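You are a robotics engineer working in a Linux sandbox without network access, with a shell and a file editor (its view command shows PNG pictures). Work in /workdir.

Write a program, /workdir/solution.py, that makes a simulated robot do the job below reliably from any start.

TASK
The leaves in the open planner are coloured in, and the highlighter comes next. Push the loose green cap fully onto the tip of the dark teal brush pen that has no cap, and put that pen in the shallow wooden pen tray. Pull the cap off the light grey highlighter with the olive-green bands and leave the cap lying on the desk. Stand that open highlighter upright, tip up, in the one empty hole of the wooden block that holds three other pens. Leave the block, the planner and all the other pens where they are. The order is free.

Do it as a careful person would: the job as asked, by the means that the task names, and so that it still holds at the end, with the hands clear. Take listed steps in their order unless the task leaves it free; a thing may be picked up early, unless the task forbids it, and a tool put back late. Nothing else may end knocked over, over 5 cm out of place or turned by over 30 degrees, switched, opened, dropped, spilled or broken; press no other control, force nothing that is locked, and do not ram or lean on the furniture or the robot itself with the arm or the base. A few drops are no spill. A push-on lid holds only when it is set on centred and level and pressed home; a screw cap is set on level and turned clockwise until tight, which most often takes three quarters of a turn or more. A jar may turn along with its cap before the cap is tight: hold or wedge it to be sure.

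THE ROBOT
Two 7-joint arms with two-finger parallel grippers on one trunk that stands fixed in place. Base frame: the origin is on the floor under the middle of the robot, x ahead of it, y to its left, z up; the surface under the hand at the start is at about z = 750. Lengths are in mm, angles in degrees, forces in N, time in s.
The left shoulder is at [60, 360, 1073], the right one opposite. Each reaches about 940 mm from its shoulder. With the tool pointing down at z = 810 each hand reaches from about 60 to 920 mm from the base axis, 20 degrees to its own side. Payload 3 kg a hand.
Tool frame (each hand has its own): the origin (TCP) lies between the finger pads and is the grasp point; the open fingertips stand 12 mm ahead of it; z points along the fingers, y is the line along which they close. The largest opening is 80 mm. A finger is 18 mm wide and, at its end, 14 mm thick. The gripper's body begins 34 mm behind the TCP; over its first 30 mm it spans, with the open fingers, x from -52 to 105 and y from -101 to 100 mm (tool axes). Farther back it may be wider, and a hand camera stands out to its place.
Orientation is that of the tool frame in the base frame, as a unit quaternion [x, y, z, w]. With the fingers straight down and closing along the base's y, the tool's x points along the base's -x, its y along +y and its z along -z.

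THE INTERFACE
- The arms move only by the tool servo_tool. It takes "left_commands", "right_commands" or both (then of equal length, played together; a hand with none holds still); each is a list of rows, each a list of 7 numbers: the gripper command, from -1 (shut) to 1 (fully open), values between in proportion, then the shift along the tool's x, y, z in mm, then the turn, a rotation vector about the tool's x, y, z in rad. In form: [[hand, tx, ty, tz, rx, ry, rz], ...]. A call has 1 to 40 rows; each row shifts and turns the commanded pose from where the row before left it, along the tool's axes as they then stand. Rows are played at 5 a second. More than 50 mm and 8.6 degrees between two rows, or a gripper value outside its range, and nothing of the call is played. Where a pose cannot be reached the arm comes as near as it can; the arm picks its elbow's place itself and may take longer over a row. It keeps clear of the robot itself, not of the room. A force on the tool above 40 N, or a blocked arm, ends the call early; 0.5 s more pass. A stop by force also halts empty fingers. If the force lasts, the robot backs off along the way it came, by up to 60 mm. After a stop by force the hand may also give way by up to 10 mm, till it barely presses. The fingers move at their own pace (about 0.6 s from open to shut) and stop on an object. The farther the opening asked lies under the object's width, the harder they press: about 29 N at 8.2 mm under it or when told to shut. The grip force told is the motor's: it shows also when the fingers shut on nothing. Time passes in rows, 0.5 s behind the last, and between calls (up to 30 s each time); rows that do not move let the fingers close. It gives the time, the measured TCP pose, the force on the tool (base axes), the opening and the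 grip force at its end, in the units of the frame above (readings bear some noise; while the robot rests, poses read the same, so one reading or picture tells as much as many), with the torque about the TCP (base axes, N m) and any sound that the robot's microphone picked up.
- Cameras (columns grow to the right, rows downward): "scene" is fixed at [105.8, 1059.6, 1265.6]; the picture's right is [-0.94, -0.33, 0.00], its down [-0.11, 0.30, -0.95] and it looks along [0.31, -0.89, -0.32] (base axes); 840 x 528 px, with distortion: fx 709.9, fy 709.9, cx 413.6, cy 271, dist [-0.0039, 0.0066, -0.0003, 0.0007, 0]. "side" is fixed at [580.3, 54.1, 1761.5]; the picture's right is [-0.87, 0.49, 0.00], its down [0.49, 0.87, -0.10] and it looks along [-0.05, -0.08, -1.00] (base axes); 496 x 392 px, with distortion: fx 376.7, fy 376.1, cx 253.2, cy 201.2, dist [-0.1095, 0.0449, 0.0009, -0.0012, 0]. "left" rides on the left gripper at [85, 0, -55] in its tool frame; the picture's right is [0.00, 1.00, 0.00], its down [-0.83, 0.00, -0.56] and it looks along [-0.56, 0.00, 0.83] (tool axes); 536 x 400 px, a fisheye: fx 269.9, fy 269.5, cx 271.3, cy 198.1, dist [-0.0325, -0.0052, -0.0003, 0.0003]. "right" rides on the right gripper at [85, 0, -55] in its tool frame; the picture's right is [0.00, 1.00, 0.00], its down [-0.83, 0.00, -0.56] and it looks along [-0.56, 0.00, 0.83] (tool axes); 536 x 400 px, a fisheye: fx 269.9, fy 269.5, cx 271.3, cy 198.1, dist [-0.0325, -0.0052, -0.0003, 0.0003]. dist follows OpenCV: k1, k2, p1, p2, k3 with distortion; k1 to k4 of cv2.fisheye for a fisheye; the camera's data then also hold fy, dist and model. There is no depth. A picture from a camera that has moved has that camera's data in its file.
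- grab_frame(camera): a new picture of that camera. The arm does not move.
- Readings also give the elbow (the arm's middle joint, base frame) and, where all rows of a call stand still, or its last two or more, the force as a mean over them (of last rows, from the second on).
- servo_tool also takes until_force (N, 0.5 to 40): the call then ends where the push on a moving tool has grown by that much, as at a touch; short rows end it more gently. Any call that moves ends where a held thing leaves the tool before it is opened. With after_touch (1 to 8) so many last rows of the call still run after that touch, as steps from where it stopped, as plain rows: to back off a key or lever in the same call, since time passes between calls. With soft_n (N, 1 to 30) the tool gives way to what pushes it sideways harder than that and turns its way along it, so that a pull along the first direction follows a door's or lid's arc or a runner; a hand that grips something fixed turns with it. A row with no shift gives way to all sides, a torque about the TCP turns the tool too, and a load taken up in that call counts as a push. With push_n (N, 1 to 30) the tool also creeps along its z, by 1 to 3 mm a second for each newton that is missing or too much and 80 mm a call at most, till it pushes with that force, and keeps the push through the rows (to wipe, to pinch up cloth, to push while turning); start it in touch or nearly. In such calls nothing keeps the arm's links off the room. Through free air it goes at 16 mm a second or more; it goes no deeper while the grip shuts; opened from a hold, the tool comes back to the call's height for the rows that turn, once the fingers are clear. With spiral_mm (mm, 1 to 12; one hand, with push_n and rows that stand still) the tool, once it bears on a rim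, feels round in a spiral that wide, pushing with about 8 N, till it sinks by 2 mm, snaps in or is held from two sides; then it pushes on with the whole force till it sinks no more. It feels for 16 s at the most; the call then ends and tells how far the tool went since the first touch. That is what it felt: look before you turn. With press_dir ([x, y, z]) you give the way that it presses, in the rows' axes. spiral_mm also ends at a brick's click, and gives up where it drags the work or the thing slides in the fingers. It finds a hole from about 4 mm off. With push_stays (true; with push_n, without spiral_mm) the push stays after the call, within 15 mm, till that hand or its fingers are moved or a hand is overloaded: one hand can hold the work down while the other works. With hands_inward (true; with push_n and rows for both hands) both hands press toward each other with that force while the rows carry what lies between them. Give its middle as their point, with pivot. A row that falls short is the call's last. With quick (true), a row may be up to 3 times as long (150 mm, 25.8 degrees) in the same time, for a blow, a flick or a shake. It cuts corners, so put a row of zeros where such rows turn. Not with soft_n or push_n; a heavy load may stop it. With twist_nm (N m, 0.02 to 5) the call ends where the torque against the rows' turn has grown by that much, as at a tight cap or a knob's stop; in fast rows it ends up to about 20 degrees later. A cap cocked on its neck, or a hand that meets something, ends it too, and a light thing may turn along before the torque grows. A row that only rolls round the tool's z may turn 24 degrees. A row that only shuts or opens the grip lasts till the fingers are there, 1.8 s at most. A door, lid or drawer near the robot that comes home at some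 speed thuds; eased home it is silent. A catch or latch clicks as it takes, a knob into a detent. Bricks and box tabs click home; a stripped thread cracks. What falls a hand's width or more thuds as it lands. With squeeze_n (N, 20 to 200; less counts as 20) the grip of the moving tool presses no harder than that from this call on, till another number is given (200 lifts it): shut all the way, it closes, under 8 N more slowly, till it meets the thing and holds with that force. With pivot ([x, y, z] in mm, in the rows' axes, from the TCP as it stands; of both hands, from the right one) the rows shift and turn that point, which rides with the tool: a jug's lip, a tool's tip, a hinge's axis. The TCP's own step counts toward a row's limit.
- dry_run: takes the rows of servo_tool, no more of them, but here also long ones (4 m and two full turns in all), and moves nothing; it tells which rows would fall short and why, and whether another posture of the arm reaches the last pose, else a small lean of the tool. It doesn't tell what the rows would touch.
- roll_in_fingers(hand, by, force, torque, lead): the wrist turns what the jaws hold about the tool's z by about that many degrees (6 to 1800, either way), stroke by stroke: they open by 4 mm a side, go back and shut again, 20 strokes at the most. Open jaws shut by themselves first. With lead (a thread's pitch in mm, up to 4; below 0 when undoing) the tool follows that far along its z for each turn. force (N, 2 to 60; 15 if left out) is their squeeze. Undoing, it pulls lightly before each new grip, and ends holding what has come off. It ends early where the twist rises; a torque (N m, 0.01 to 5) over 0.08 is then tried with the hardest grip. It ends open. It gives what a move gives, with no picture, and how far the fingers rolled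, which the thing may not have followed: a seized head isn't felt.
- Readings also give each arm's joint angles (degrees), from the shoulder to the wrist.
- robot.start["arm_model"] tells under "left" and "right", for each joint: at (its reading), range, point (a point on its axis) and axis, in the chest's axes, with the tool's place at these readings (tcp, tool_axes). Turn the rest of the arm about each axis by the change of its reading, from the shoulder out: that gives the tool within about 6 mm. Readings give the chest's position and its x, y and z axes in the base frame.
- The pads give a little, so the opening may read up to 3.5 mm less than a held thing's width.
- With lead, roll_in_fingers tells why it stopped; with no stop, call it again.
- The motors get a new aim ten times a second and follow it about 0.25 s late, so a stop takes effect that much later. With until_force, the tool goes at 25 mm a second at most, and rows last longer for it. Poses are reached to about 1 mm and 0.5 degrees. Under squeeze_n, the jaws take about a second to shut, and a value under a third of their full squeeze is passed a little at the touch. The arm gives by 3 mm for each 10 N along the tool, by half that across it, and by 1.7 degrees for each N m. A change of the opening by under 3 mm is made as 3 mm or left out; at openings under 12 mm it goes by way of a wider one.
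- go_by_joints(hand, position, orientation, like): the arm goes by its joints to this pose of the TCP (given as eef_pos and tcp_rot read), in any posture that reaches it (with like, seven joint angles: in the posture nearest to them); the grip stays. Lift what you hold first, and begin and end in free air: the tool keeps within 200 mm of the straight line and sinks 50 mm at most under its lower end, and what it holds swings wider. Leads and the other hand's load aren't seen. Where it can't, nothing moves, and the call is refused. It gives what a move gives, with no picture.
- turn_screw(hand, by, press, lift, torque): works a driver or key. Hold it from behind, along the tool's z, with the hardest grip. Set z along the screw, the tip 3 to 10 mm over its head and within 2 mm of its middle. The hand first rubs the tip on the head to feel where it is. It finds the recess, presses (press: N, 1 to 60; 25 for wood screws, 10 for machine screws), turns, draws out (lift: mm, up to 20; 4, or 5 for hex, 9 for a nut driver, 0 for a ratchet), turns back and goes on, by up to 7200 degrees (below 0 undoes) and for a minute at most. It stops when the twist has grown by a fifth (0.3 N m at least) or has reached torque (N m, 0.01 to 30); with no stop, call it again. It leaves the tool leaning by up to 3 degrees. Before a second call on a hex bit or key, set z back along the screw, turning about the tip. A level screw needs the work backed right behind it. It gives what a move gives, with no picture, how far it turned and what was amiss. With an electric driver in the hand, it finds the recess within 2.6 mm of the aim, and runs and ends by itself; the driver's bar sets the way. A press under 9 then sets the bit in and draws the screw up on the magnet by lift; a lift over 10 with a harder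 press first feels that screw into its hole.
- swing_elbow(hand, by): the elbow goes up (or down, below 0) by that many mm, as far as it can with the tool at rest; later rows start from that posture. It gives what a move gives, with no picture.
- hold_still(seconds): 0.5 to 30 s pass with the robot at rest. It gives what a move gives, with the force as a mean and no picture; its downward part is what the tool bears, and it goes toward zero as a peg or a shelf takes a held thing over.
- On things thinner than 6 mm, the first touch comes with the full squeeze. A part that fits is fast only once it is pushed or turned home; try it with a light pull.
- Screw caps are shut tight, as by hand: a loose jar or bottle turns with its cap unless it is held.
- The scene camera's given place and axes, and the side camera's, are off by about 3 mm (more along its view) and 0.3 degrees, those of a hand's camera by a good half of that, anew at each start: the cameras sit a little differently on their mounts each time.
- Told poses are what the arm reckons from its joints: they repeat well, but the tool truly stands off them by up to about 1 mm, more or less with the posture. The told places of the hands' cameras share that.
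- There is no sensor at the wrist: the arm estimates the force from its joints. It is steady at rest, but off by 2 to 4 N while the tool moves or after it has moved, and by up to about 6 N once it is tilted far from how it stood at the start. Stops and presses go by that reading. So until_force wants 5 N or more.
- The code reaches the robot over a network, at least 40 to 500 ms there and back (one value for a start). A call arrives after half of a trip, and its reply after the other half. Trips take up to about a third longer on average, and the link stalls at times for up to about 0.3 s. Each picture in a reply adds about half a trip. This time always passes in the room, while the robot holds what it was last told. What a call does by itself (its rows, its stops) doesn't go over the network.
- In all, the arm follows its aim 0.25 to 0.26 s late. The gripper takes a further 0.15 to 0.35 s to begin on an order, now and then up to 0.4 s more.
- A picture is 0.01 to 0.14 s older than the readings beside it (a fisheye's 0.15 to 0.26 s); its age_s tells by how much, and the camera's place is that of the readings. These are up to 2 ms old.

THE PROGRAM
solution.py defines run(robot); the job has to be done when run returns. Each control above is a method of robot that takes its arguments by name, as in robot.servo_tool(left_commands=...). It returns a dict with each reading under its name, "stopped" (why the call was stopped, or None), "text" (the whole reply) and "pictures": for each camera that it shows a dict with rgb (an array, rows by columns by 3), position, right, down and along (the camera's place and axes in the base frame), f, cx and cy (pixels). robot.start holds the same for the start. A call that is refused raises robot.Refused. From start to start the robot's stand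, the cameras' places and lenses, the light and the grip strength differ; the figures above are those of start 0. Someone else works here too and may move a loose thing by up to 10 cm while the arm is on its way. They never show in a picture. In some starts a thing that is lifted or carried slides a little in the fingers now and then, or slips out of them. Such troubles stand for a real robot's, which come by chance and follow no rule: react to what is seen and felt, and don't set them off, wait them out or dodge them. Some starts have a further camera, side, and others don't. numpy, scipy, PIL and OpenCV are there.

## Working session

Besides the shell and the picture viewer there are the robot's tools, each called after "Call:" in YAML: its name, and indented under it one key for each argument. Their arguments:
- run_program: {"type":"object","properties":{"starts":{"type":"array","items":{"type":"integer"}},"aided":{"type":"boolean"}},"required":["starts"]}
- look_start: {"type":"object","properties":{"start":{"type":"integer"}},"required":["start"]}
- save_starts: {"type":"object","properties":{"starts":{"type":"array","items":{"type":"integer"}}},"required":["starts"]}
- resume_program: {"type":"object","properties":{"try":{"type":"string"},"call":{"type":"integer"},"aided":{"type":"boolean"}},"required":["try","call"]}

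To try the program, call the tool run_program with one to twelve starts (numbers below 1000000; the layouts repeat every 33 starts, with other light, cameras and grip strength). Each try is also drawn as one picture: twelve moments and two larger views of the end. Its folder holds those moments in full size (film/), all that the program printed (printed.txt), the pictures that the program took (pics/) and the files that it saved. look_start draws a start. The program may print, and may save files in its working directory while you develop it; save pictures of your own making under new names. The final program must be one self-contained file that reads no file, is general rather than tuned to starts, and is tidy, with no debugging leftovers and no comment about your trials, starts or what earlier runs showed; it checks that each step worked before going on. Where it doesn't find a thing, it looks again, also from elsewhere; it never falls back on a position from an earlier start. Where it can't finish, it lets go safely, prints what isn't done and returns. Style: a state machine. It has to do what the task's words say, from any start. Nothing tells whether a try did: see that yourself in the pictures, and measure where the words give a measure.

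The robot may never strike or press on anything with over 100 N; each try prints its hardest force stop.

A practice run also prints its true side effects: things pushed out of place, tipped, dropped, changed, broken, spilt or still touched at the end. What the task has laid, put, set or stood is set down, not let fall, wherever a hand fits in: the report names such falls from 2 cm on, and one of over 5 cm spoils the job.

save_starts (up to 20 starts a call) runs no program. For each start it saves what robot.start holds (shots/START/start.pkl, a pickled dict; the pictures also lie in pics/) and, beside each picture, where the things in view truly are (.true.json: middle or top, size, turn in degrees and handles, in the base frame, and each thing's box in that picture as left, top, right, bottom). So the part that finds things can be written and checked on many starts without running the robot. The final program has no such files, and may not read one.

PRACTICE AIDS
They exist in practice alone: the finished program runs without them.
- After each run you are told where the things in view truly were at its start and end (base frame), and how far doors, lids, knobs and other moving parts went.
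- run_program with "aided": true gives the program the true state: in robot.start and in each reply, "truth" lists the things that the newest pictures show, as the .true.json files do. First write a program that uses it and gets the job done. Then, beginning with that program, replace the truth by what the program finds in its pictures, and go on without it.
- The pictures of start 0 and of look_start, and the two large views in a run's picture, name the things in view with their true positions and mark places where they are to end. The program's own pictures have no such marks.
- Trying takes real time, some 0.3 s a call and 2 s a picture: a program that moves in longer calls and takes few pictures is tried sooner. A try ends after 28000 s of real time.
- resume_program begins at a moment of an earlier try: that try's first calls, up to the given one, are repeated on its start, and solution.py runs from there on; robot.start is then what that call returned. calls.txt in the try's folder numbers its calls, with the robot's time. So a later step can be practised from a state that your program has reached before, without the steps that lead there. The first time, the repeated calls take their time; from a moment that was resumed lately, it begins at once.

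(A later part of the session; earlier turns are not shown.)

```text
truly, at the start (base frame, mm): sage brush pen middle [768.0, -104.0, 767.0], turned 13.0 degrees; pen tray top [450.0, -150.0, 755.0], turned -90.0 degrees; olive highlighter middle [418.0, 100.0, 756.0], turned -90.0 degrees; marker stand's hole top [520.0, 256.0, 754.0], turned 90.0 degrees; sepia fineliner cap middle [521.0, 204.0, 872.0], turned 180.0 degrees; black fineliner cap middle [521.0, 178.0, 872.0], turned 180.0 degrees; blush highlighter cap middle [521.0, 230.0, 872.0], turned 180.0 degrees; sepia fineliner middle [520.0, 204.0, 816.0], turned 180.0 degrees; black fineliner middle [520.0, 178.0, 816.0], turned 180.0 degrees; blush highlighter middle [520.0, 230.0, 816.0], turned 180.0 degrees; marker stand middle [520.0, 217.0, 779.0], turned 90.0 degrees; mist pen cap middle [522.0, -147.0, 761.0], turned -90.0 degrees; brick pen cap middle [520.0, -167.0, 761.0], turned -90.0 degrees; cocoa pen cap middle [521.0, -126.0, 761.0], turned -90.0 degrees; sky pen cap middle [520.0, -106.0, 761.0], turned -90.0 degrees; plum pen cap middle [522.0, -85.0, 761.0], turned -90.0 degrees
truly, at the end (base frame, mm): sage brush pen middle [450.0, -220.0, 765.0], turned 92.0 degrees; pen tray top [450.0, -150.0, 755.0], turned -90.0 degrees; olive highlighter middle [519.0, 256.0, 816.0], turned 0.0 degrees; marker stand's hole top [520.0, 256.0, 754.0], turned 90.0 degrees; blush highlighter cap middle [521.0, 230.0, 872.0], turned 180.0 degrees; eraser middle [580.0, -420.0, 756.0], turned -70.0 degrees; ochre brush pen middle [561.0, 380.0, 755.0], turned 90.0 degrees; sepia fineliner cap middle [521.0, 204.0, 872.0], turned 180.0 degrees; ochre pen cap middle [485.0, 380.0, 756.0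], turned 90.0 degrees; sand brush pen middle [561.0, 330.0, 755.0], turned 90.0 degrees; label printer's power key middle [666.0, -584.0, 788.0], slid to -0.0 (shut 0.0, open 2.0); black fineliner cap middle [521.0, 178.0, 872.0], turned 180.0 degrees; sand pen cap middle [485.0, 330.0, 756.0], turned 90.0 degrees; swatch card middle [610.0, 550.0, 750.0], its own corners [[566.0, 597.0, 750.0], [581.0, 493.0, 750.0], [654.0, 503.0, 750.0], [639.0, 607.0, 750.0]], 100% lying open; blush highlighter middle [520.0, 230.0, 816.0], turned 180.0 degrees; misspelt label middle [595.0, -590.0, 750.0], turned -66.0 degrees
truly, parts that move: binder clip lever turns from 0 (shut) to 67 (open) degrees: 32.9 at the start, 32.3 to 33.4 on the way, 32.3 at the end; planner cover turns from 0 (shut) to 180 (open) degrees: 177.9 at the start, 177.9 to 178 on the way, 177.9 at the end; binder clip lever turns from 0 (shut) to 68 (open) degrees: 31.4 at the start, 31.4 to 31.4 on the way, 31.4 at the end; binder clip lever turns from 0 (shut) to 68 (open) degrees: 31.4 at the start, 31.4 to 31.4 on the way, 31.4 at the end; label printer's power key slides from 0 (shut) to 2 (open) mm: -0 at the start, -0 to -0 on the way, -0 at the end; binder clip lever turns from 0 (shut) to 67 (open) degrees: 32.5 at the start, 32.4 to 32.5 on the way, 32.4 at the end
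 c116 touch left True at [519.8 263.1 831.2] off [-0.6 -0.2  5.8]
    292.0 c117 jaws left 23 23.1 0.1
    see  v37r open highlighter  0.66/1.0 [518.4 255.6 813.6] az21 el86 err[-0.6 -0.4 -2.4]
294.2 c119 WITHDRAW
                                                                                                                                                                                                                                                                                                                                                                                                                                                                                                                                                                                                                                                                                                                                                                                                                                                                                                                                                                                                                                                                                                                                                                                                                                                                                                                                                                                                                                                                                                                                                                                                                                                                                                                                                                                                                                                                                                                                                                                                                                                                                                                                                                                                                                                                          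              
END 303.6 c121 {} ['lay_cap', 'mate', 'press', 'stand', 'stow', 'uncap', 'withdraw']

start 28: the program ran to its end; ended at 300 s after 121 calls; force stops 0; side effects: none; picture: runs/019_start28/film.png
truly, at the start (base frame, mm): sage brush pen middle [768.0, -104.0, 767.0], turned 13.0 degrees; pen tray top [450.0, -150.0, 755.0], turned -90.0 degrees; olive highlighter middle [418.0, 100.0, 756.0], turned -90.0 degrees; marker stand's hole top [520.0, 256.0, 754.0], turned 90.0 degrees; sepia fineliner cap middle [521.0, 204.0, 872.0], turned -180.0 degrees; blush highlighter cap middle [521.0, 230.0, 872.0], turned -180.0 degrees; black fineliner cap middle [521.0, 178.0, 872.0], turned -180.0 degrees; sepia fineliner middle [520.0, 204.0, 816.0], turned -180.0 degrees; blush highlighter middle [520.0, 230.0, 816.0], turned -180.0 degrees; black fineliner middle [520.0, 178.0, 816.0], turned -180.0 degrees; rose brush pen middle [717.0, -217.0, 755.0], turned 154.0 degrees; marker stand middle [520.0, 217.0, 779.0], turned 90.0 degrees; brick pen cap middle [520.0, -167.0, 761.0], turned -90.0 degrees; mist pen cap middle [522.0, -147.0, 761.0], turned -90.0 degrees; cocoa pen cap middle [521.0, -126.0, 761.0], turned -90.0 degrees; eraser middle [580.0, -420.0, 756.0], turned -70.0 degrees
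truly, at the end (base frame, mm): sage brush pen middle [449.0, -221.0, 766.0], turned 92.0 degrees; pen tray top [450.0, -150.0, 755.0], turned -90.0 degrees; olive highlighter middle [521.0, 258.0, 816.0], turned 0.0 degrees; marker stand's hole top [520.0, 257.0, 754.0], turned 90.0 degrees; blush highlighter cap middle [521.0, 231.0, 872.0], turned 180.0 degrees; eraser middle [580.0, -420.0, 756.0], turned -70.0 degrees; ochre brush pen middle [561.0, 380.0, 755.0], turned 90.0 degrees; sepia fineliner cap middle [521.0, 205.0, 872.0], turned 180.0 degrees; ochre pen cap middle [485.0, 380.0, 756.0], turned 90.0 degrees; sand brush pen middle [561.0, 330.0, 755.0], turned 90.0 degrees; label printer's power key middle [666.0, -584.0, 788.0], slid to -0.0 (shut 0.0, open 2.0); black fineliner cap middle [521.0, 179.0, 872.0], turned 180.0 degrees; blush highlighter middle [520.0, 231.0, 816.0], turned 180.0 degrees; sand pen cap middle [485.0, 330.0, 756.0], turned 90.0 degrees; swatch card middle [610.0, 550.0, 750.0], its own corners [[566.0, 597.0, 750.0], [581.0, 493.0, 750.0], [654.0, 503.0, 750.0], [639.0, 607.0, 750.0]], 100% lying open; misspelt label middle [595.0, -590.0, 750.0], turned -66.0 degrees
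truly, parts that move: binder clip lever turns from 0 (shut) to 67 (open) degrees: 32.9 at the start, 32.3 to 34.4 on the way, 32.3 at the end; planner cover turns from 0 (shut) to 180 (open) degrees: 177.9 at the start, 177.9 to 177.9 on the way, 177.9 at the end; binder clip lever turns from 0 (shut) to 68 (open) degrees: 31.4 at the start, 31.4 to 31.4 on the way, 31.4 at the end; binder clip lever turns from 0 (shut) to 68 (open) degrees: 31.4 at the start, 31.4 to 31.4 on the way, 31.4 at the end; label printer's power key slides from 0 (shut) to 2 (open) mm: -0 at the start, -0 to -0 on the way, -0 at the end; binder clip lever turns from 0 (shut) to 67 (open) degrees: 32.6 at the start, 32.6 to 33.7 on the way, 33.7 at the end
86.7 c116 touch left True at [521.1 264.5 836.3] off [0.5 0.4 6.7]
    288.5 c117 jaws left 23 23.0 0.1
    see  v37r open highlighter  0.67/1.0 [522.9 256.  814.1] az9 el89 err[ 1.9 -2.  -1.9]
290.6 c119 WITHDRAW
                                                                                                                                                                                                                                                                                                                                                                                                                                                                                                                                                                                                                                                                                                                                                                                                                                                                                                                                                                                                                                                                                                                                                                                                                                                                                                                                                                                                                                                                                                 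                                                                                                                                                                                                                                                                                                                                                                                                                                                                                                                                                                                                                                                                                                                                                                                       
END 299.9 c121 {} ['lay_cap', 'mate', 'press', 'stand', 'stow', 'uncap', 'withdraw']

start 29: the program ran to its end; ended at 297 s after 121 calls; force stops 0; side effects: none; picture: runs/019_start29/film.png
truly, at the start (base frame, mm): sage brush pen middle [768.0, -104.0, 767.0], turned 13.0 degrees; pen tray top [450.0, -150.0, 755.0], turned -90.0 degrees; olive highlighter middle [418.0, 100.0, 756.0], turned -90.0 degrees; marker stand's hole top [520.0, 256.0, 754.0], turned 90.0 degrees; blush highlighter cap middle [521.0, 230.0, 872.0], turned 180.0 degrees; sepia fineliner cap middle [521.0, 204.0, 872.0], turned 180.0 degrees; black fineliner cap middle [521.0, 178.0, 872.0], turned 180.0 degrees; blush highlighter middle [520.0, 230.0, 816.0], turned 180.0 degrees; sepia fineliner middle [520.0, 204.0, 816.0], turned 180.0 degrees; black fineliner middle [520.0, 178.0, 816.0], turned 180.0 degrees; marker stand middle [520.0, 217.0, 779.0], turned 90.0 degrees; sand brush pen middle [561.0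, 330.0, 755.0], turned 90.0 degrees; sand pen cap middle [485.0, 330.0, 756.0], turned 90.0 degrees; ochre brush pen middle [561.0, 380.0, 755.0], turned 90.0 degrees; binder clip lever middle [701.0, 181.0, 765.0], turned to 32.9 degrees (shut 0.0, open 67.0); wire binder clip middle [698.0, 192.0, 752.0], turned 107.0 degrees
truly, at the end (base frame, mm): sage brush pen middle [457.0, -220.0, 761.0], turned 90.0 degrees; pen tray top [450.0, -150.0, 755.0], turned -90.0 degrees; olive highlighter middle [522.0, 257.0, 816.0], turned 0.0 degrees; marker stand's hole top [521.0, 257.0, 754.0], turned 89.0 degrees; blush highlighter cap middle [522.0, 231.0, 872.0], turned 179.0 degrees; eraser middle [580.0, -420.0, 756.0], turned -70.0 degrees; ochre brush pen middle [561.0, 380.0, 755.0], turned 90.0 degrees; sepia fineliner cap middle [521.0, 205.0, 872.0], turned 179.0 degrees; ochre pen cap middle [485.0, 380.0, 756.0], turned 90.0 degrees; sand brush pen middle [561.0, 330.0, 755.0], turned 90.0 degrees; label printer's power key middle [666.0, -584.0, 788.0], slid to -0.0 (shut 0.0, open 2.0); black fineliner cap middle [521.0, 179.0, 872.0], turned 179.0 degrees; blush highlighter middle [521.0, 231.0, 816.0], turned 179.0 degrees; sand pen cap middle [485.0, 330.0, 756.0], turned 90.0 degrees; swatch card middle [610.0, 550.0, 750.0], its own corners [[566.0, 597.0, 750.0], [581.0, 493.0, 750.0], [654.0, 503.0, 750.0], [639.0, 607.0, 750.0]], 100% lying open; misspelt label middle [595.0, -590.0, 750.0], turned -66.0 degrees
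truly, parts that move: binder clip lever turns from 0 (shut) to 67 (open) degrees: 32.9 at the start, 32.1 to 34.1 on the way, 32.7 at the end; binder clip lever turns from 0 (shut) to 67 (open) degrees: 32.9 at the start, 32.3 to 34 on the way, 34 at the end; planner cover turns from 0 (shut) to 180 (open) degrees: 177.9 at the start, 177.9 to 177.9 on the way, 177.9 at the end; binder clip lever turns from 0 (shut) to 68 (open) degrees: 31.4 at the start, 31.4 to 31.4 on the way, 31.4 at the end; binder clip lever turns from 0 (shut) to 68 (open) degrees: 31.4 at the start, 31.4 to 31.4 on the way, 31.4 at the end; label printer's power key slides from 0 (shut) to 2 (open) mm: -0 at the start, -0 to -0 on the way, -0 at the end
4 c116 touch left True at [522.  265.  838.8] off [0.1 0.1 8.4]
    285.1 c117 jaws left 23 23.0 0.1
    see  v37r open highlighter  0.65/1.0 [522.8 258.4 813.7] az-165 el87 err[ 0.8  1.4 -2.3]
287.2 c119 WITHDRAW
                                                                                                                                                                                                                                                                                                                                                                                                                                                                                                                                                                                                                                                                                                                                                                                                                                                                                                                                                                                                                                                                                                                                                                                                                                                                                                                                                                                                                                                                                                     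                                                                                                                                                                                                                                                                                                                                                                                                                                                                                                                                                                                                                                                                                                                                                                                   
END 296.4 c121 {} ['lay_cap', 'mate', 'press', 'stand', 'stow', 'uncap', 'withdraw']

start 30: the program ran to its end; ended at 328 s after 121 calls; force stops 0; side effects: none; picture: runs/019_start30/film.png
truly, at the start (base frame, mm): sage brush pen middle [768.0, -104.0, 767.0], turned 13.0 degrees; pen tray top [450.0, -150.0, 755.0], turned -90.0 degrees; olive highlighter middle [418.0, 100.0, 756.0], turned -90.0 degrees; marker stand's hole top [520.0, 256.0, 754.0], turned 90.0 degrees; blush highlighter cap middle [521.0, 230.0, 872.0], turned 180.0 degrees; sepia fineliner cap middle [521.0, 204.0, 872.0], turned 180.0 degrees; black fineliner cap middle [521.0, 178.0, 872.0], turned 180.0 degrees; blush highlighter middle [520.0, 230.0, 816.0], turned 180.0 degrees; sepia fineliner middle [520.0, 204.0, 816.0], turned 180.0 degrees; black fineliner middle [520.0, 178.0, 816.0], turned 180.0 degrees; marker stand middle [520.0, 217.0, 779.0], turned 90.0 degrees; mist pen cap middle [522.0, -147.0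, 761.0], turned -90.0 degrees; brick pen cap middle [520.0, -167.0, 761.0], turned -90.0 degrees; rose brush pen middle [717.0, -217.0, 755.0], turned 154.0 degrees; cocoa pen cap middle [521.0, -126.0, 761.0], turned -90.0 degrees; sky pen cap middle [520.0, -106.0, 761.0], turned -90.0 degrees
truly, at the end (base frame, mm): sage brush pen middle [456.0, -223.0, 761.0], turned 90.0 degrees; pen tray top [450.0, -150.0, 755.0], turned -90.0 degrees; olive highlighter middle [521.0, 258.0, 816.0], turned 0.0 degrees; blush highlighter cap middle [521.0, 230.0, 872.0], turned 180.0 degrees; eraser middle [580.0, -420.0, 756.0], turned -70.0 degrees; ochre brush pen middle [561.0, 380.0, 755.0], turned 90.0 degrees; sepia fineliner cap middle [521.0, 204.0, 872.0], turned 180.0 degrees; sand brush pen middle [561.0, 330.0, 755.0], turned 90.0 degrees; label printer's power key middle [666.0, -584.0, 788.0], slid to -0.0 (shut 0.0, open 2.0); black fineliner cap middle [521.0, 178.0, 872.0], turned 180.0 degrees; blush highlighter middle [520.0, 230.0, 816.0], turned 180.0 degrees; swatch card middle [610.0, 550.0, 750.0], its own corners [[566.0, 597.0, 750.0], [581.0, 493.0, 750.0], [654.0, 503.0, 750.0], [639.0, 607.0, 750.0]], 100% lying open; misspelt label middle [595.0, -590.0, 750.0], turned -66.0 degrees; sepia fineliner middle [520.0, 204.0, 816.0], turned 180.0 degrees; print key middle [666.0, -632.0, 788.0], slid to -0.0 (shut 0.0, open 2.0); marker stand middle [520.0, 217.0, 779.0], turned 90.0 degrees
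truly, parts that move: binder clip lever turns from 0 (shut) to 67 (open) degrees: 32.9 at the start, 32.9 to 34 on the way, 33.5 at the end; planner cover turns from 0 (shut) to 180 (open) degrees: 177.9 at the start, 177.9 to 177.9 on the way, 177.9 at the end; binder clip lever turns from 0 (shut) to 68 (open) degrees: 31.4 at the start, 31.4 to 31.4 on the way, 31.4 at the end; binder clip lever turns from 0 (shut) to 68 (open) degrees: 31.4 at the start, 31.4 to 31.4 on the way, 31.4 at the end; label printer's power key slides from 0 (shut) to 2 (open) mm: -0 at the start, -0 to -0 on the way, -0 at the end; binder clip lever turns from 0 (shut) to 67 (open) degrees: 33.1 at the start, 31.9 to 33.1 on the way, 32.3 at the end; print key slides from 0 (shut) to 2 (open) mm: -0 at the start, -0 to -0 on the way, -0 at the end
3.7 c116 touch left True at [521.4 264.6 838.5] off [0.6 0.8 6.1]
    315.8 c117 jaws left 23 22.9 0.1
    see  v37r open highlighter  0.71/1.0 [521.9 256.3 815.6] az21 el87 err[ 0.9 -1.7 -0.4]
317.9 c119 WITHDRAW
                                                                                                                                                                                                                                                                                                                                                                                                                                                                                                                                                                                                                                                                                                                                                                                                                                                                                                                                                                                                                                                                                                                                                                                                                                                                                                                                                                                               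                                                                                                                                                                                                                                                                                                                                                                                                                                                                                                                                                                                                                                                                                                                                                                                                                                                                                         
END 327.9 c121 {} ['lay_cap', 'mate', 'press', 'stand', 'stow', 'uncap', 'withdraw']

start 31: the program ran to its end; ended at 284 s after 121 calls; force stops 0; side effects: none; picture: runs/019_start31/film.png
truly, at the start (base frame, mm): sage brush pen middle [768.0, -104.0, 767.0], turned 13.0 degrees; pen tray top [450.0, -150.0, 755.0], turned -90.0 degrees; olive highlighter middle [418.0, 100.0, 756.0], turned -90.0 degrees; marker stand's hole top [520.0, 256.0, 754.0], turned 90.0 degrees; blush highlighter cap middle [521.0, 230.0, 872.0], turned 180.0 degrees; sepia fineliner cap middle [521.0, 204.0, 872.0], turned 180.0 degrees; black fineliner cap middle [521.0, 178.0, 872.0], turned 180.0 degrees; blush highlighter middle [520.0, 230.0, 816.0], turned 180.0 degrees; sepia fineliner middle [520.0, 204.0, 816.0], turned 180.0 degrees; black fineliner middle [520.0, 178.0, 816.0], turned 180.0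 degrees; marker stand middle [520.0, 217.0, 779.0], turned 90.0 degrees; sand pen cap middle [485.0, 330.0, 756.0], turned 90.0 degrees; ochre pen cap middle [485.0, 380.0, 756.0], turned 90.0 degrees; sand brush pen middle [561.0, 330.0, 755.0], turned 90.0 degrees; brick pen cap middle [520.0, -167.0, 761.0], turned -90.0 degrees; ochre brush pen middle [561.0, 380.0, 755.0], turned 90.0 degrees
truly, at the end (base frame, mm): sage brush pen middle [450.0, -222.0, 765.0], turned 92.0 degrees; pen tray top [450.0, -150.0, 755.0], turned -90.0 degrees; olive highlighter middle [522.0, 258.0, 816.0], turned 0.0 degrees; marker stand's hole top [521.0, 257.0, 754.0], turned 89.0 degrees; blush highlighter cap middle [522.0, 231.0, 872.0], turned 179.0 degrees; eraser middle [580.0, -420.0, 756.0], turned -70.0 degrees; ochre brush pen middle [561.0, 380.0, 755.0], turned 90.0 degrees; sepia fineliner cap middle [522.0, 205.0, 872.0], turned 179.0 degrees; ochre pen cap middle [485.0, 380.0, 756.0], turned 90.0 degrees; sand brush pen middle [561.0, 330.0, 755.0], turned 90.0 degrees; label printer's power key middle [666.0, -584.0, 788.0], slid to -0.0 (shut 0.0, open 2.0); black fineliner cap middle [521.0, 179.0, 872.0], turned 179.0 degrees; blush highlighter middle [521.0, 231.0, 816.0], turned 179.0 degrees; sand pen cap middle [485.0, 330.0, 756.0], turned 90.0 degrees; misspelt label middle [595.0, -590.0, 750.0], turned -66.0 degrees; sepia fineliner middle [520.0, 205.0, 816.0], turned 179.0 degrees
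truly, parts that move: binder clip lever turns from 0 (shut) to 67 (open) degrees: 32.9 at the start, 32 to 33.6 on the way, 33.6 at the end; planner cover turns from 0 (shut) to 180 (open) degrees: 177.9 at the start, 177.9 to 177.9 on the way, 177.9 at the end; binder clip lever turns from 0 (shut) to 68 (open) degrees: 31.4 at the start, 31.4 to 31.4 on the way, 31.4 at the end; binder clip lever turns from 0 (shut) to 68 (open) degrees: 31.4 at the start, 31.4 to 31.4 on the way, 31.4 at the end; label printer's power key slides from 0 (shut) to 2 (open) mm: -0 at the start, -0 to -0 on the way, -0 at the end; binder clip lever turns from 0 (shut) to 67 (open) degrees: 32.8 at the start, 32.2 to 32.8 on the way, 32.2 at the end
1.3 c116 touch left True at [521.8 264.1 836.1] off [1.2 0.4 6.1]
    273.1 c117 jaws left 23 23.0 0.1
    see  v37r open highlighter  0.76/1.0 [522.9 256.  817.3] az30 el88 err[ 0.9 -2.   1.3]
275.2 c119 WITHDRAW
                                                                                                                                                                                                                                                                                                                                                                                                                                                                                                                                                                                                                                                                                                                                                                                                                                                                                                                                                                                                                                                                                                                                                                                                                                                                                                                                                                                                                                                                                                   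                                                                                                                                                                                                                                                                                                                                                                                                                                                                                                                                                                                                                                                                                                                                                                                     
END 284.1 c121 {} ['lay_cap', 'mate', 'press', 'stand', 'stow', 'uncap', 'withdraw']

start 32: the program ran to its end; ended at 285 s after 121 calls; force stops 0; side effects: none; picture: runs/019_start32/film.png
truly, at the start (base frame, mm): sage brush pen middle [768.0, -104.0, 767.0], turned 13.0 degrees; pen tray top [450.0, -150.0, 755.0], turned -90.0 degrees; olive highlighter middle [418.0, 100.0, 756.0], turned -90.0 degrees; marker stand's hole top [520.0, 256.0, 754.0], turned 90.0 degrees; blush highlighter cap middle [521.0, 230.0, 872.0], turned 180.0 degrees; sepia fineliner cap middle [521.0, 204.0, 872.0], turned 180.0 degrees; black fineliner cap middle [521.0, 178.0, 872.0], turned 180.0 degrees; blush highlighter middle [520.0, 230.0, 816.0], turned 180.0 degrees; sepia fineliner middle [520.0, 204.0, 816.0], turned 180.0 degrees; black fineliner middle [520.0, 178.0, 816.0], turned 180.0 degrees; marker stand middle [520.0, 217.0, 779.0], turned 90.0 degrees; brick pen cap middle [520.0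, -167.0, 761.0], turned -90.0 degrees; mist pen cap middle [522.0, -147.0, 761.0], turned -90.0 degrees; cocoa pen cap middle [521.0, -126.0, 761.0], turned -90.0 degrees; sky pen cap middle [520.0, -106.0, 761.0], turned -90.0 degrees; plum pen cap middle [522.0, -85.0, 761.0], turned -90.0 degrees
truly, at the end (base frame, mm): sage brush pen middle [456.0, -221.0, 761.0], turned 90.0 degrees; pen tray top [450.0, -150.0, 755.0], turned -90.0 degrees; olive highlighter middle [520.0, 257.0, 816.0], turned 0.0 degrees; marker stand's hole top [520.0, 256.0, 754.0], turned 90.0 degrees; blush highlighter cap middle [521.0, 230.0, 872.0], turned 180.0 degrees; eraser middle [580.0, -420.0, 756.0], turned -70.0 degrees; ochre brush pen middle [561.0, 380.0, 755.0], turned 90.0 degrees; sepia fineliner cap middle [521.0, 204.0, 872.0], turned 180.0 degrees; ochre pen cap middle [485.0, 380.0, 756.0], turned 90.0 degrees; sand brush pen middle [561.0, 330.0, 755.0], turned 90.0 degrees; label printer's power key middle [666.0, -584.0, 788.0], slid to -0.0 (shut 0.0, open 2.0); black fineliner cap middle [521.0, 178.0, 872.0], turned 180.0 degrees; blush highlighter middle [520.0, 230.0, 816.0], turned 180.0 degrees; sand pen cap middle [485.0, 330.0, 756.0], turned 90.0 degrees; swatch card middle [610.0, 550.0, 750.0], its own corners [[566.0, 597.0, 750.0], [581.0, 493.0, 750.0], [654.0, 503.0, 750.0], [639.0, 607.0, 750.0]], 100% lying open; misspelt label middle [595.0, -590.0, 750.0], turned -66.0 degrees
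truly, parts that move: binder clip lever turns from 0 (shut) to 67 (open) degrees: 32.9 at the start, 31.9 to 32.9 on the way, 31.9 at the end; planner cover turns from 0 (shut) to 180 (open) degrees: 177.9 at the start, 177.9 to 178 on the way, 177.9 at the end; binder clip lever turns from 0 (shut) to 68 (open) degrees: 31.4 at the start, 31.4 to 31.4 on the way, 31.4 at the end; binder clip lever turns from 0 (shut) to 68 (open) degrees: 31.4 at the start, 31.4 to 31.4 on the way, 31.4 at the end; label printer's power key slides from 0 (shut) to 2 (open) mm: -0 at the start, -0 to -0 on the way, -0 at the end; binder clip lever turns from 0 (shut) to 67 (open) degrees: 32.3 at the start, 32.3 to 32.9 on the way, 32.4 at the end
116 touch left True at [520.2 265.  837.6] off [-0.  -0.3  6.7]
    274.2 c117 jaws left 23 22.6 0.0
    see  v37r open highlighter  0.61/1.0 [524.2 258.2 813.7] az-156 el84 err[ 4.2  1.2 -2.3]
276.3 c119 WITHDRAW
                                                                                                                                                                                                                                                                                                                                                                                                                                                                                                                                                                                                                                                                                                                                                                                                                                                                                                                                                                                                                                                                                                                                                                                                                                                                                                                                                                                                                                                                                                   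                                                                                                                                                                                                                                                                                                                                                                                                                                                                                                                                                                                                                                                                                                                                                                                     
END 285.3 c121 {} ['lay_cap', 'mate', 'press', 'stand', 'stow', 'uncap', 'withdraw']

start 34: the program ran to its end; ended at 274 s after 121 calls; force stops 0; side effects: none; picture: runs/019_start34/film.png
truly, at the start (base frame, mm): sage brush pen middle [768.0, -154.0, 767.0], turned 13.0 degrees; pen tray top [450.0, -200.0, 755.0], turned -90.0 degrees; olive highlighter middle [418.0, 50.0, 756.0], turned -90.0 degrees; marker stand's hole top [520.0, 206.0, 754.0], turned 90.0 degrees; sepia fineliner cap middle [521.0, 154.0, 872.0], turned -180.0 degrees; black fineliner cap middle [521.0, 128.0, 872.0], turned -180.0 degrees; blush highlighter cap middle [521.0, 180.0, 872.0], turned -180.0 degrees; sepia fineliner middle [520.0, 154.0, 816.0], turned -180.0 degrees; black fineliner middle [520.0, 128.0, 816.0], turned -180.0 degrees; blush highlighter middle [520.0, 180.0, 816.0], turned -180.0 degrees; marker stand middle [520.0, 167.0, 779.0], turned 90.0 degrees; binder clip lever middle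 [701.0, 131.0, 765.0], turned to 32.9 degrees (shut 0.0, open 67.0); sand brush pen middle [561.0, 280.0, 755.0], turned 90.0 degrees; sand pen cap middle [485.0, 280.0, 756.0], turned 90.0 degrees; wire binder clip middle [698.0, 142.0, 752.0], turned 107.0 degrees; sage pen cap middle [670.0, -1.0, 767.0], turned 151.0 degrees
truly, at the end (base frame, mm): sage brush pen middle [452.0, -271.0, 760.0], turned 91.0 degrees; pen tray top [450.0, -200.0, 755.0], turned -90.0 degrees; olive highlighter middle [520.0, 206.0, 816.0], turned 1.0 degrees; marker stand's hole top [520.0, 206.0, 754.0], turned 90.0 degrees; eraser middle [580.0, -470.0, 756.0], turned -70.0 degrees; ochre brush pen middle [561.0, 330.0, 755.0], turned 90.0 degrees; blush highlighter cap middle [521.0, 180.0, 872.0], turned -180.0 degrees; ochre pen cap middle [485.0, 330.0, 756.0], turned 90.0 degrees; sand brush pen middle [561.0, 280.0, 755.0], turned 90.0 degrees; sepia fineliner cap middle [521.0, 154.0, 872.0], turned -180.0 degrees; sand pen cap middle [485.0, 280.0, 756.0], turned 90.0 degrees; label printer's power key middle [666.0, -634.0, 788.0], slid to -0.0 (shut 0.0, open 2.0); blush highlighter middle [520.0, 180.0, 816.0], turned -180.0 degrees; rose brush pen middle [717.0, -267.0, 755.0], turned 154.0 degrees; brick pen cap middle [520.0, -217.0, 761.0], turned -90.0 degrees; black fineliner cap middle [521.0, 128.0, 872.0], turned -180.0 degrees
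truly, parts that move: binder clip lever turns from 0 (shut) to 67 (open) degrees: 32.9 at the start, 32.2 to 33.2 on the way, 33.2 at the end; binder clip lever turns from 0 (shut) to 67 (open) degrees: 32.9 at the start, 32.1 to 33.7 on the way, 32.1 at the end; binder clip lever turns from 0 (shut) to 68 (open) degrees: 31.4 at the start, 31.4 to 31.4 on the way, 31.4 at the end; planner cover turns from 0 (shut) to 180 (open) degrees: 177.9 at the start, 177.9 to 178 on the way, 177.9 at the end; binder clip lever turns from 0 (shut) to 68 (open) degrees: 31.4 at the start, 31.4 to 31.4 on the way, 31.4 at the end; ink pad lid turns from 0 (shut) to 175 (open) degrees: -0 at the start, -0 to -0 on the way, -0 at the end; label printer's power key slides from 0 (shut) to 2 (open) mm: -0 at the start, -0 to -0 on the way, -0 at the end
1.8 c116 touch left True at [520.4 212.1 832.9] off [ 0.9 -0.5  5.3]
    263.8 c117 jaws left 23 23.0 0.1
    see  v37r open highlighter  0.72/1.0 [520.2 206.4 816.2] az50 el88 err[0.2 0.4 0.2]
265.7 c119 WITHDRAW
                                                                                                                                                                                                                                                                                                                                                                                                                                                                                                                                                                                                                                                                                                                                                                                                                                                                                                                                                                                                                                                                                                                                                                                                                                                                                                                                                                                       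                                                                                                                                                                                                                                                                                                                                                                                                                                                                                                                                                                                                                                                                                                                                                                                                                                                                                                 
END 274.4 c121 {} ['lay_cap', 'mate', 'press', 'stand', 'stow', 'uncap', 'withdraw']

start 35: the program ran to its end; ended at 321 s after 121 calls; force stops 0; side effects: none; picture: runs/019_start35/film.png
truly, at the start (base frame, mm): sage brush pen middle [768.0, -104.0, 767.0], turned 13.0 degrees; pen tray top [450.0, -150.0, 755.0], turned -90.0 degrees; olive highlighter middle [418.0, 100.0, 756.0], turned -90.0 degrees; marker stand's hole top [520.0, 256.0, 754.0], turned 90.0 degrees; blush highlighter cap middle [521.0, 230.0, 872.0], turned 180.0 degrees; sepia fineliner cap middle [521.0, 204.0, 872.0], turned 180.0 degrees; black fineliner cap middle [521.0, 178.0, 872.0], turned 180.0 degrees; blush highlighter middle [520.0, 230.0, 816.0], turned 180.0 degrees; sepia fineliner middle [520.0, 204.0, 816.0], turned 180.0 degrees; black fineliner middle [520.0, 178.0, 816.0], turned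 180.0 degrees; sand brush pen middle [561.0, 330.0, 755.0], turned 90.0 degrees; marker stand middle [520.0, 217.0, 779.0], turned 90.0 degrees; ochre brush pen middle [561.0, 380.0, 755.0], turned 90.0 degrees; binder clip lever middle [701.0, 181.0, 765.0], turned to 32.9 degrees (shut 0.0, open 67.0); sand pen cap middle [485.0, 330.0, 756.0], turned 90.0 degrees; wire binder clip middle [698.0, 192.0, 752.0], turned 107.0 degrees
truly, at the end (base frame, mm): sage brush pen middle [454.0, -219.0, 761.0], turned 90.0 degrees; pen tray top [450.0, -150.0, 755.0], turned -90.0 degrees; olive highlighter middle [521.0, 257.0, 816.0], turned 0.0 degrees; marker stand's hole top [520.0, 256.0, 754.0], turned 90.0 degrees; blush highlighter cap middle [521.0, 230.0, 872.0], turned 180.0 degrees; eraser middle [580.0, -420.0, 756.0], turned -70.0 degrees; ochre brush pen middle [561.0, 380.0, 755.0], turned 90.0 degrees; sepia fineliner cap middle [521.0, 204.0, 872.0], turned 180.0 degrees; ochre pen cap middle [485.0, 380.0, 756.0], turned 90.0 degrees; sand brush pen middle [561.0, 330.0, 755.0], turned 90.0 degrees; label printer's power key middle [666.0, -584.0, 788.0], slid to -0.0 (shut 0.0, open 2.0); black fineliner cap middle [521.0, 178.0, 872.0], turned 180.0 degrees; sand pen cap middle [485.0, 330.0, 756.0], turned 90.0 degrees; blush highlighter middle [520.0, 230.0, 816.0], turned 180.0 degrees; swatch card middle [610.0, 550.0, 750.0], its own corners [[566.0, 597.0, 750.0], [581.0, 493.0, 750.0], [654.0, 503.0, 750.0], [639.0, 607.0, 750.0]], 100% lying open; misspelt label middle [595.0, -590.0, 750.0], turned -66.0 degrees
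truly, parts that move: binder clip lever turns from 0 (shut) to 67 (open) degrees: 32.9 at the start, 32.2 to 32.9 on the way, 32.2 at the end; binder clip lever turns from 0 (shut) to 67 (open) degrees: 32.9 at the start, 32.1 to 33.6 on the way, 32.1 at the end; planner cover turns from 0 (shut) to 180 (open) degrees: 177.9 at the start, 177.9 to 177.9 on the way, 177.9 at the end; binder clip lever turns from 0 (shut) to 68 (open) degrees: 31.4 at the start, 31.4 to 31.4 on the way, 31.4 at the end; binder clip lever turns from 0 (shut) to 68 (open) degrees: 31.4 at the start, 31.4 to 31.4 on the way, 31.4 at the end; label printer's power key slides from 0 (shut) to 2 (open) mm: -0 at the start, -0 to -0 on the way, -0 at the end
7.2 c116 touch left True at [519.8 263.5 834.8] off [0.1 0.8 6. ]
    309.1 c117 jaws left 23 22.6 0.0
    see  v37r open highlighter  0.78/1.0 [519.6 259.  816.4] az15 el89 err[-1.4  2.   0.4]
311.3 c119 WITHDRAW
                                                                                                                                                                                                                                                                                                                                                                                                                                                                                                                                                                                                                                                                                                                                                                                                                                                                                                                                                                                                                                                                                                                                                                                                                                                                                                                                                                                                                                                                                                 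                                                                                                                                                                                                                                                                                                                                                                                                                                                                                                                                                                                                                                                                                                                                                                                       
END 321.1 c121 {} ['lay_cap', 'mate', 'press', 'stand', 'stow', 'uncap', 'withdraw']
```

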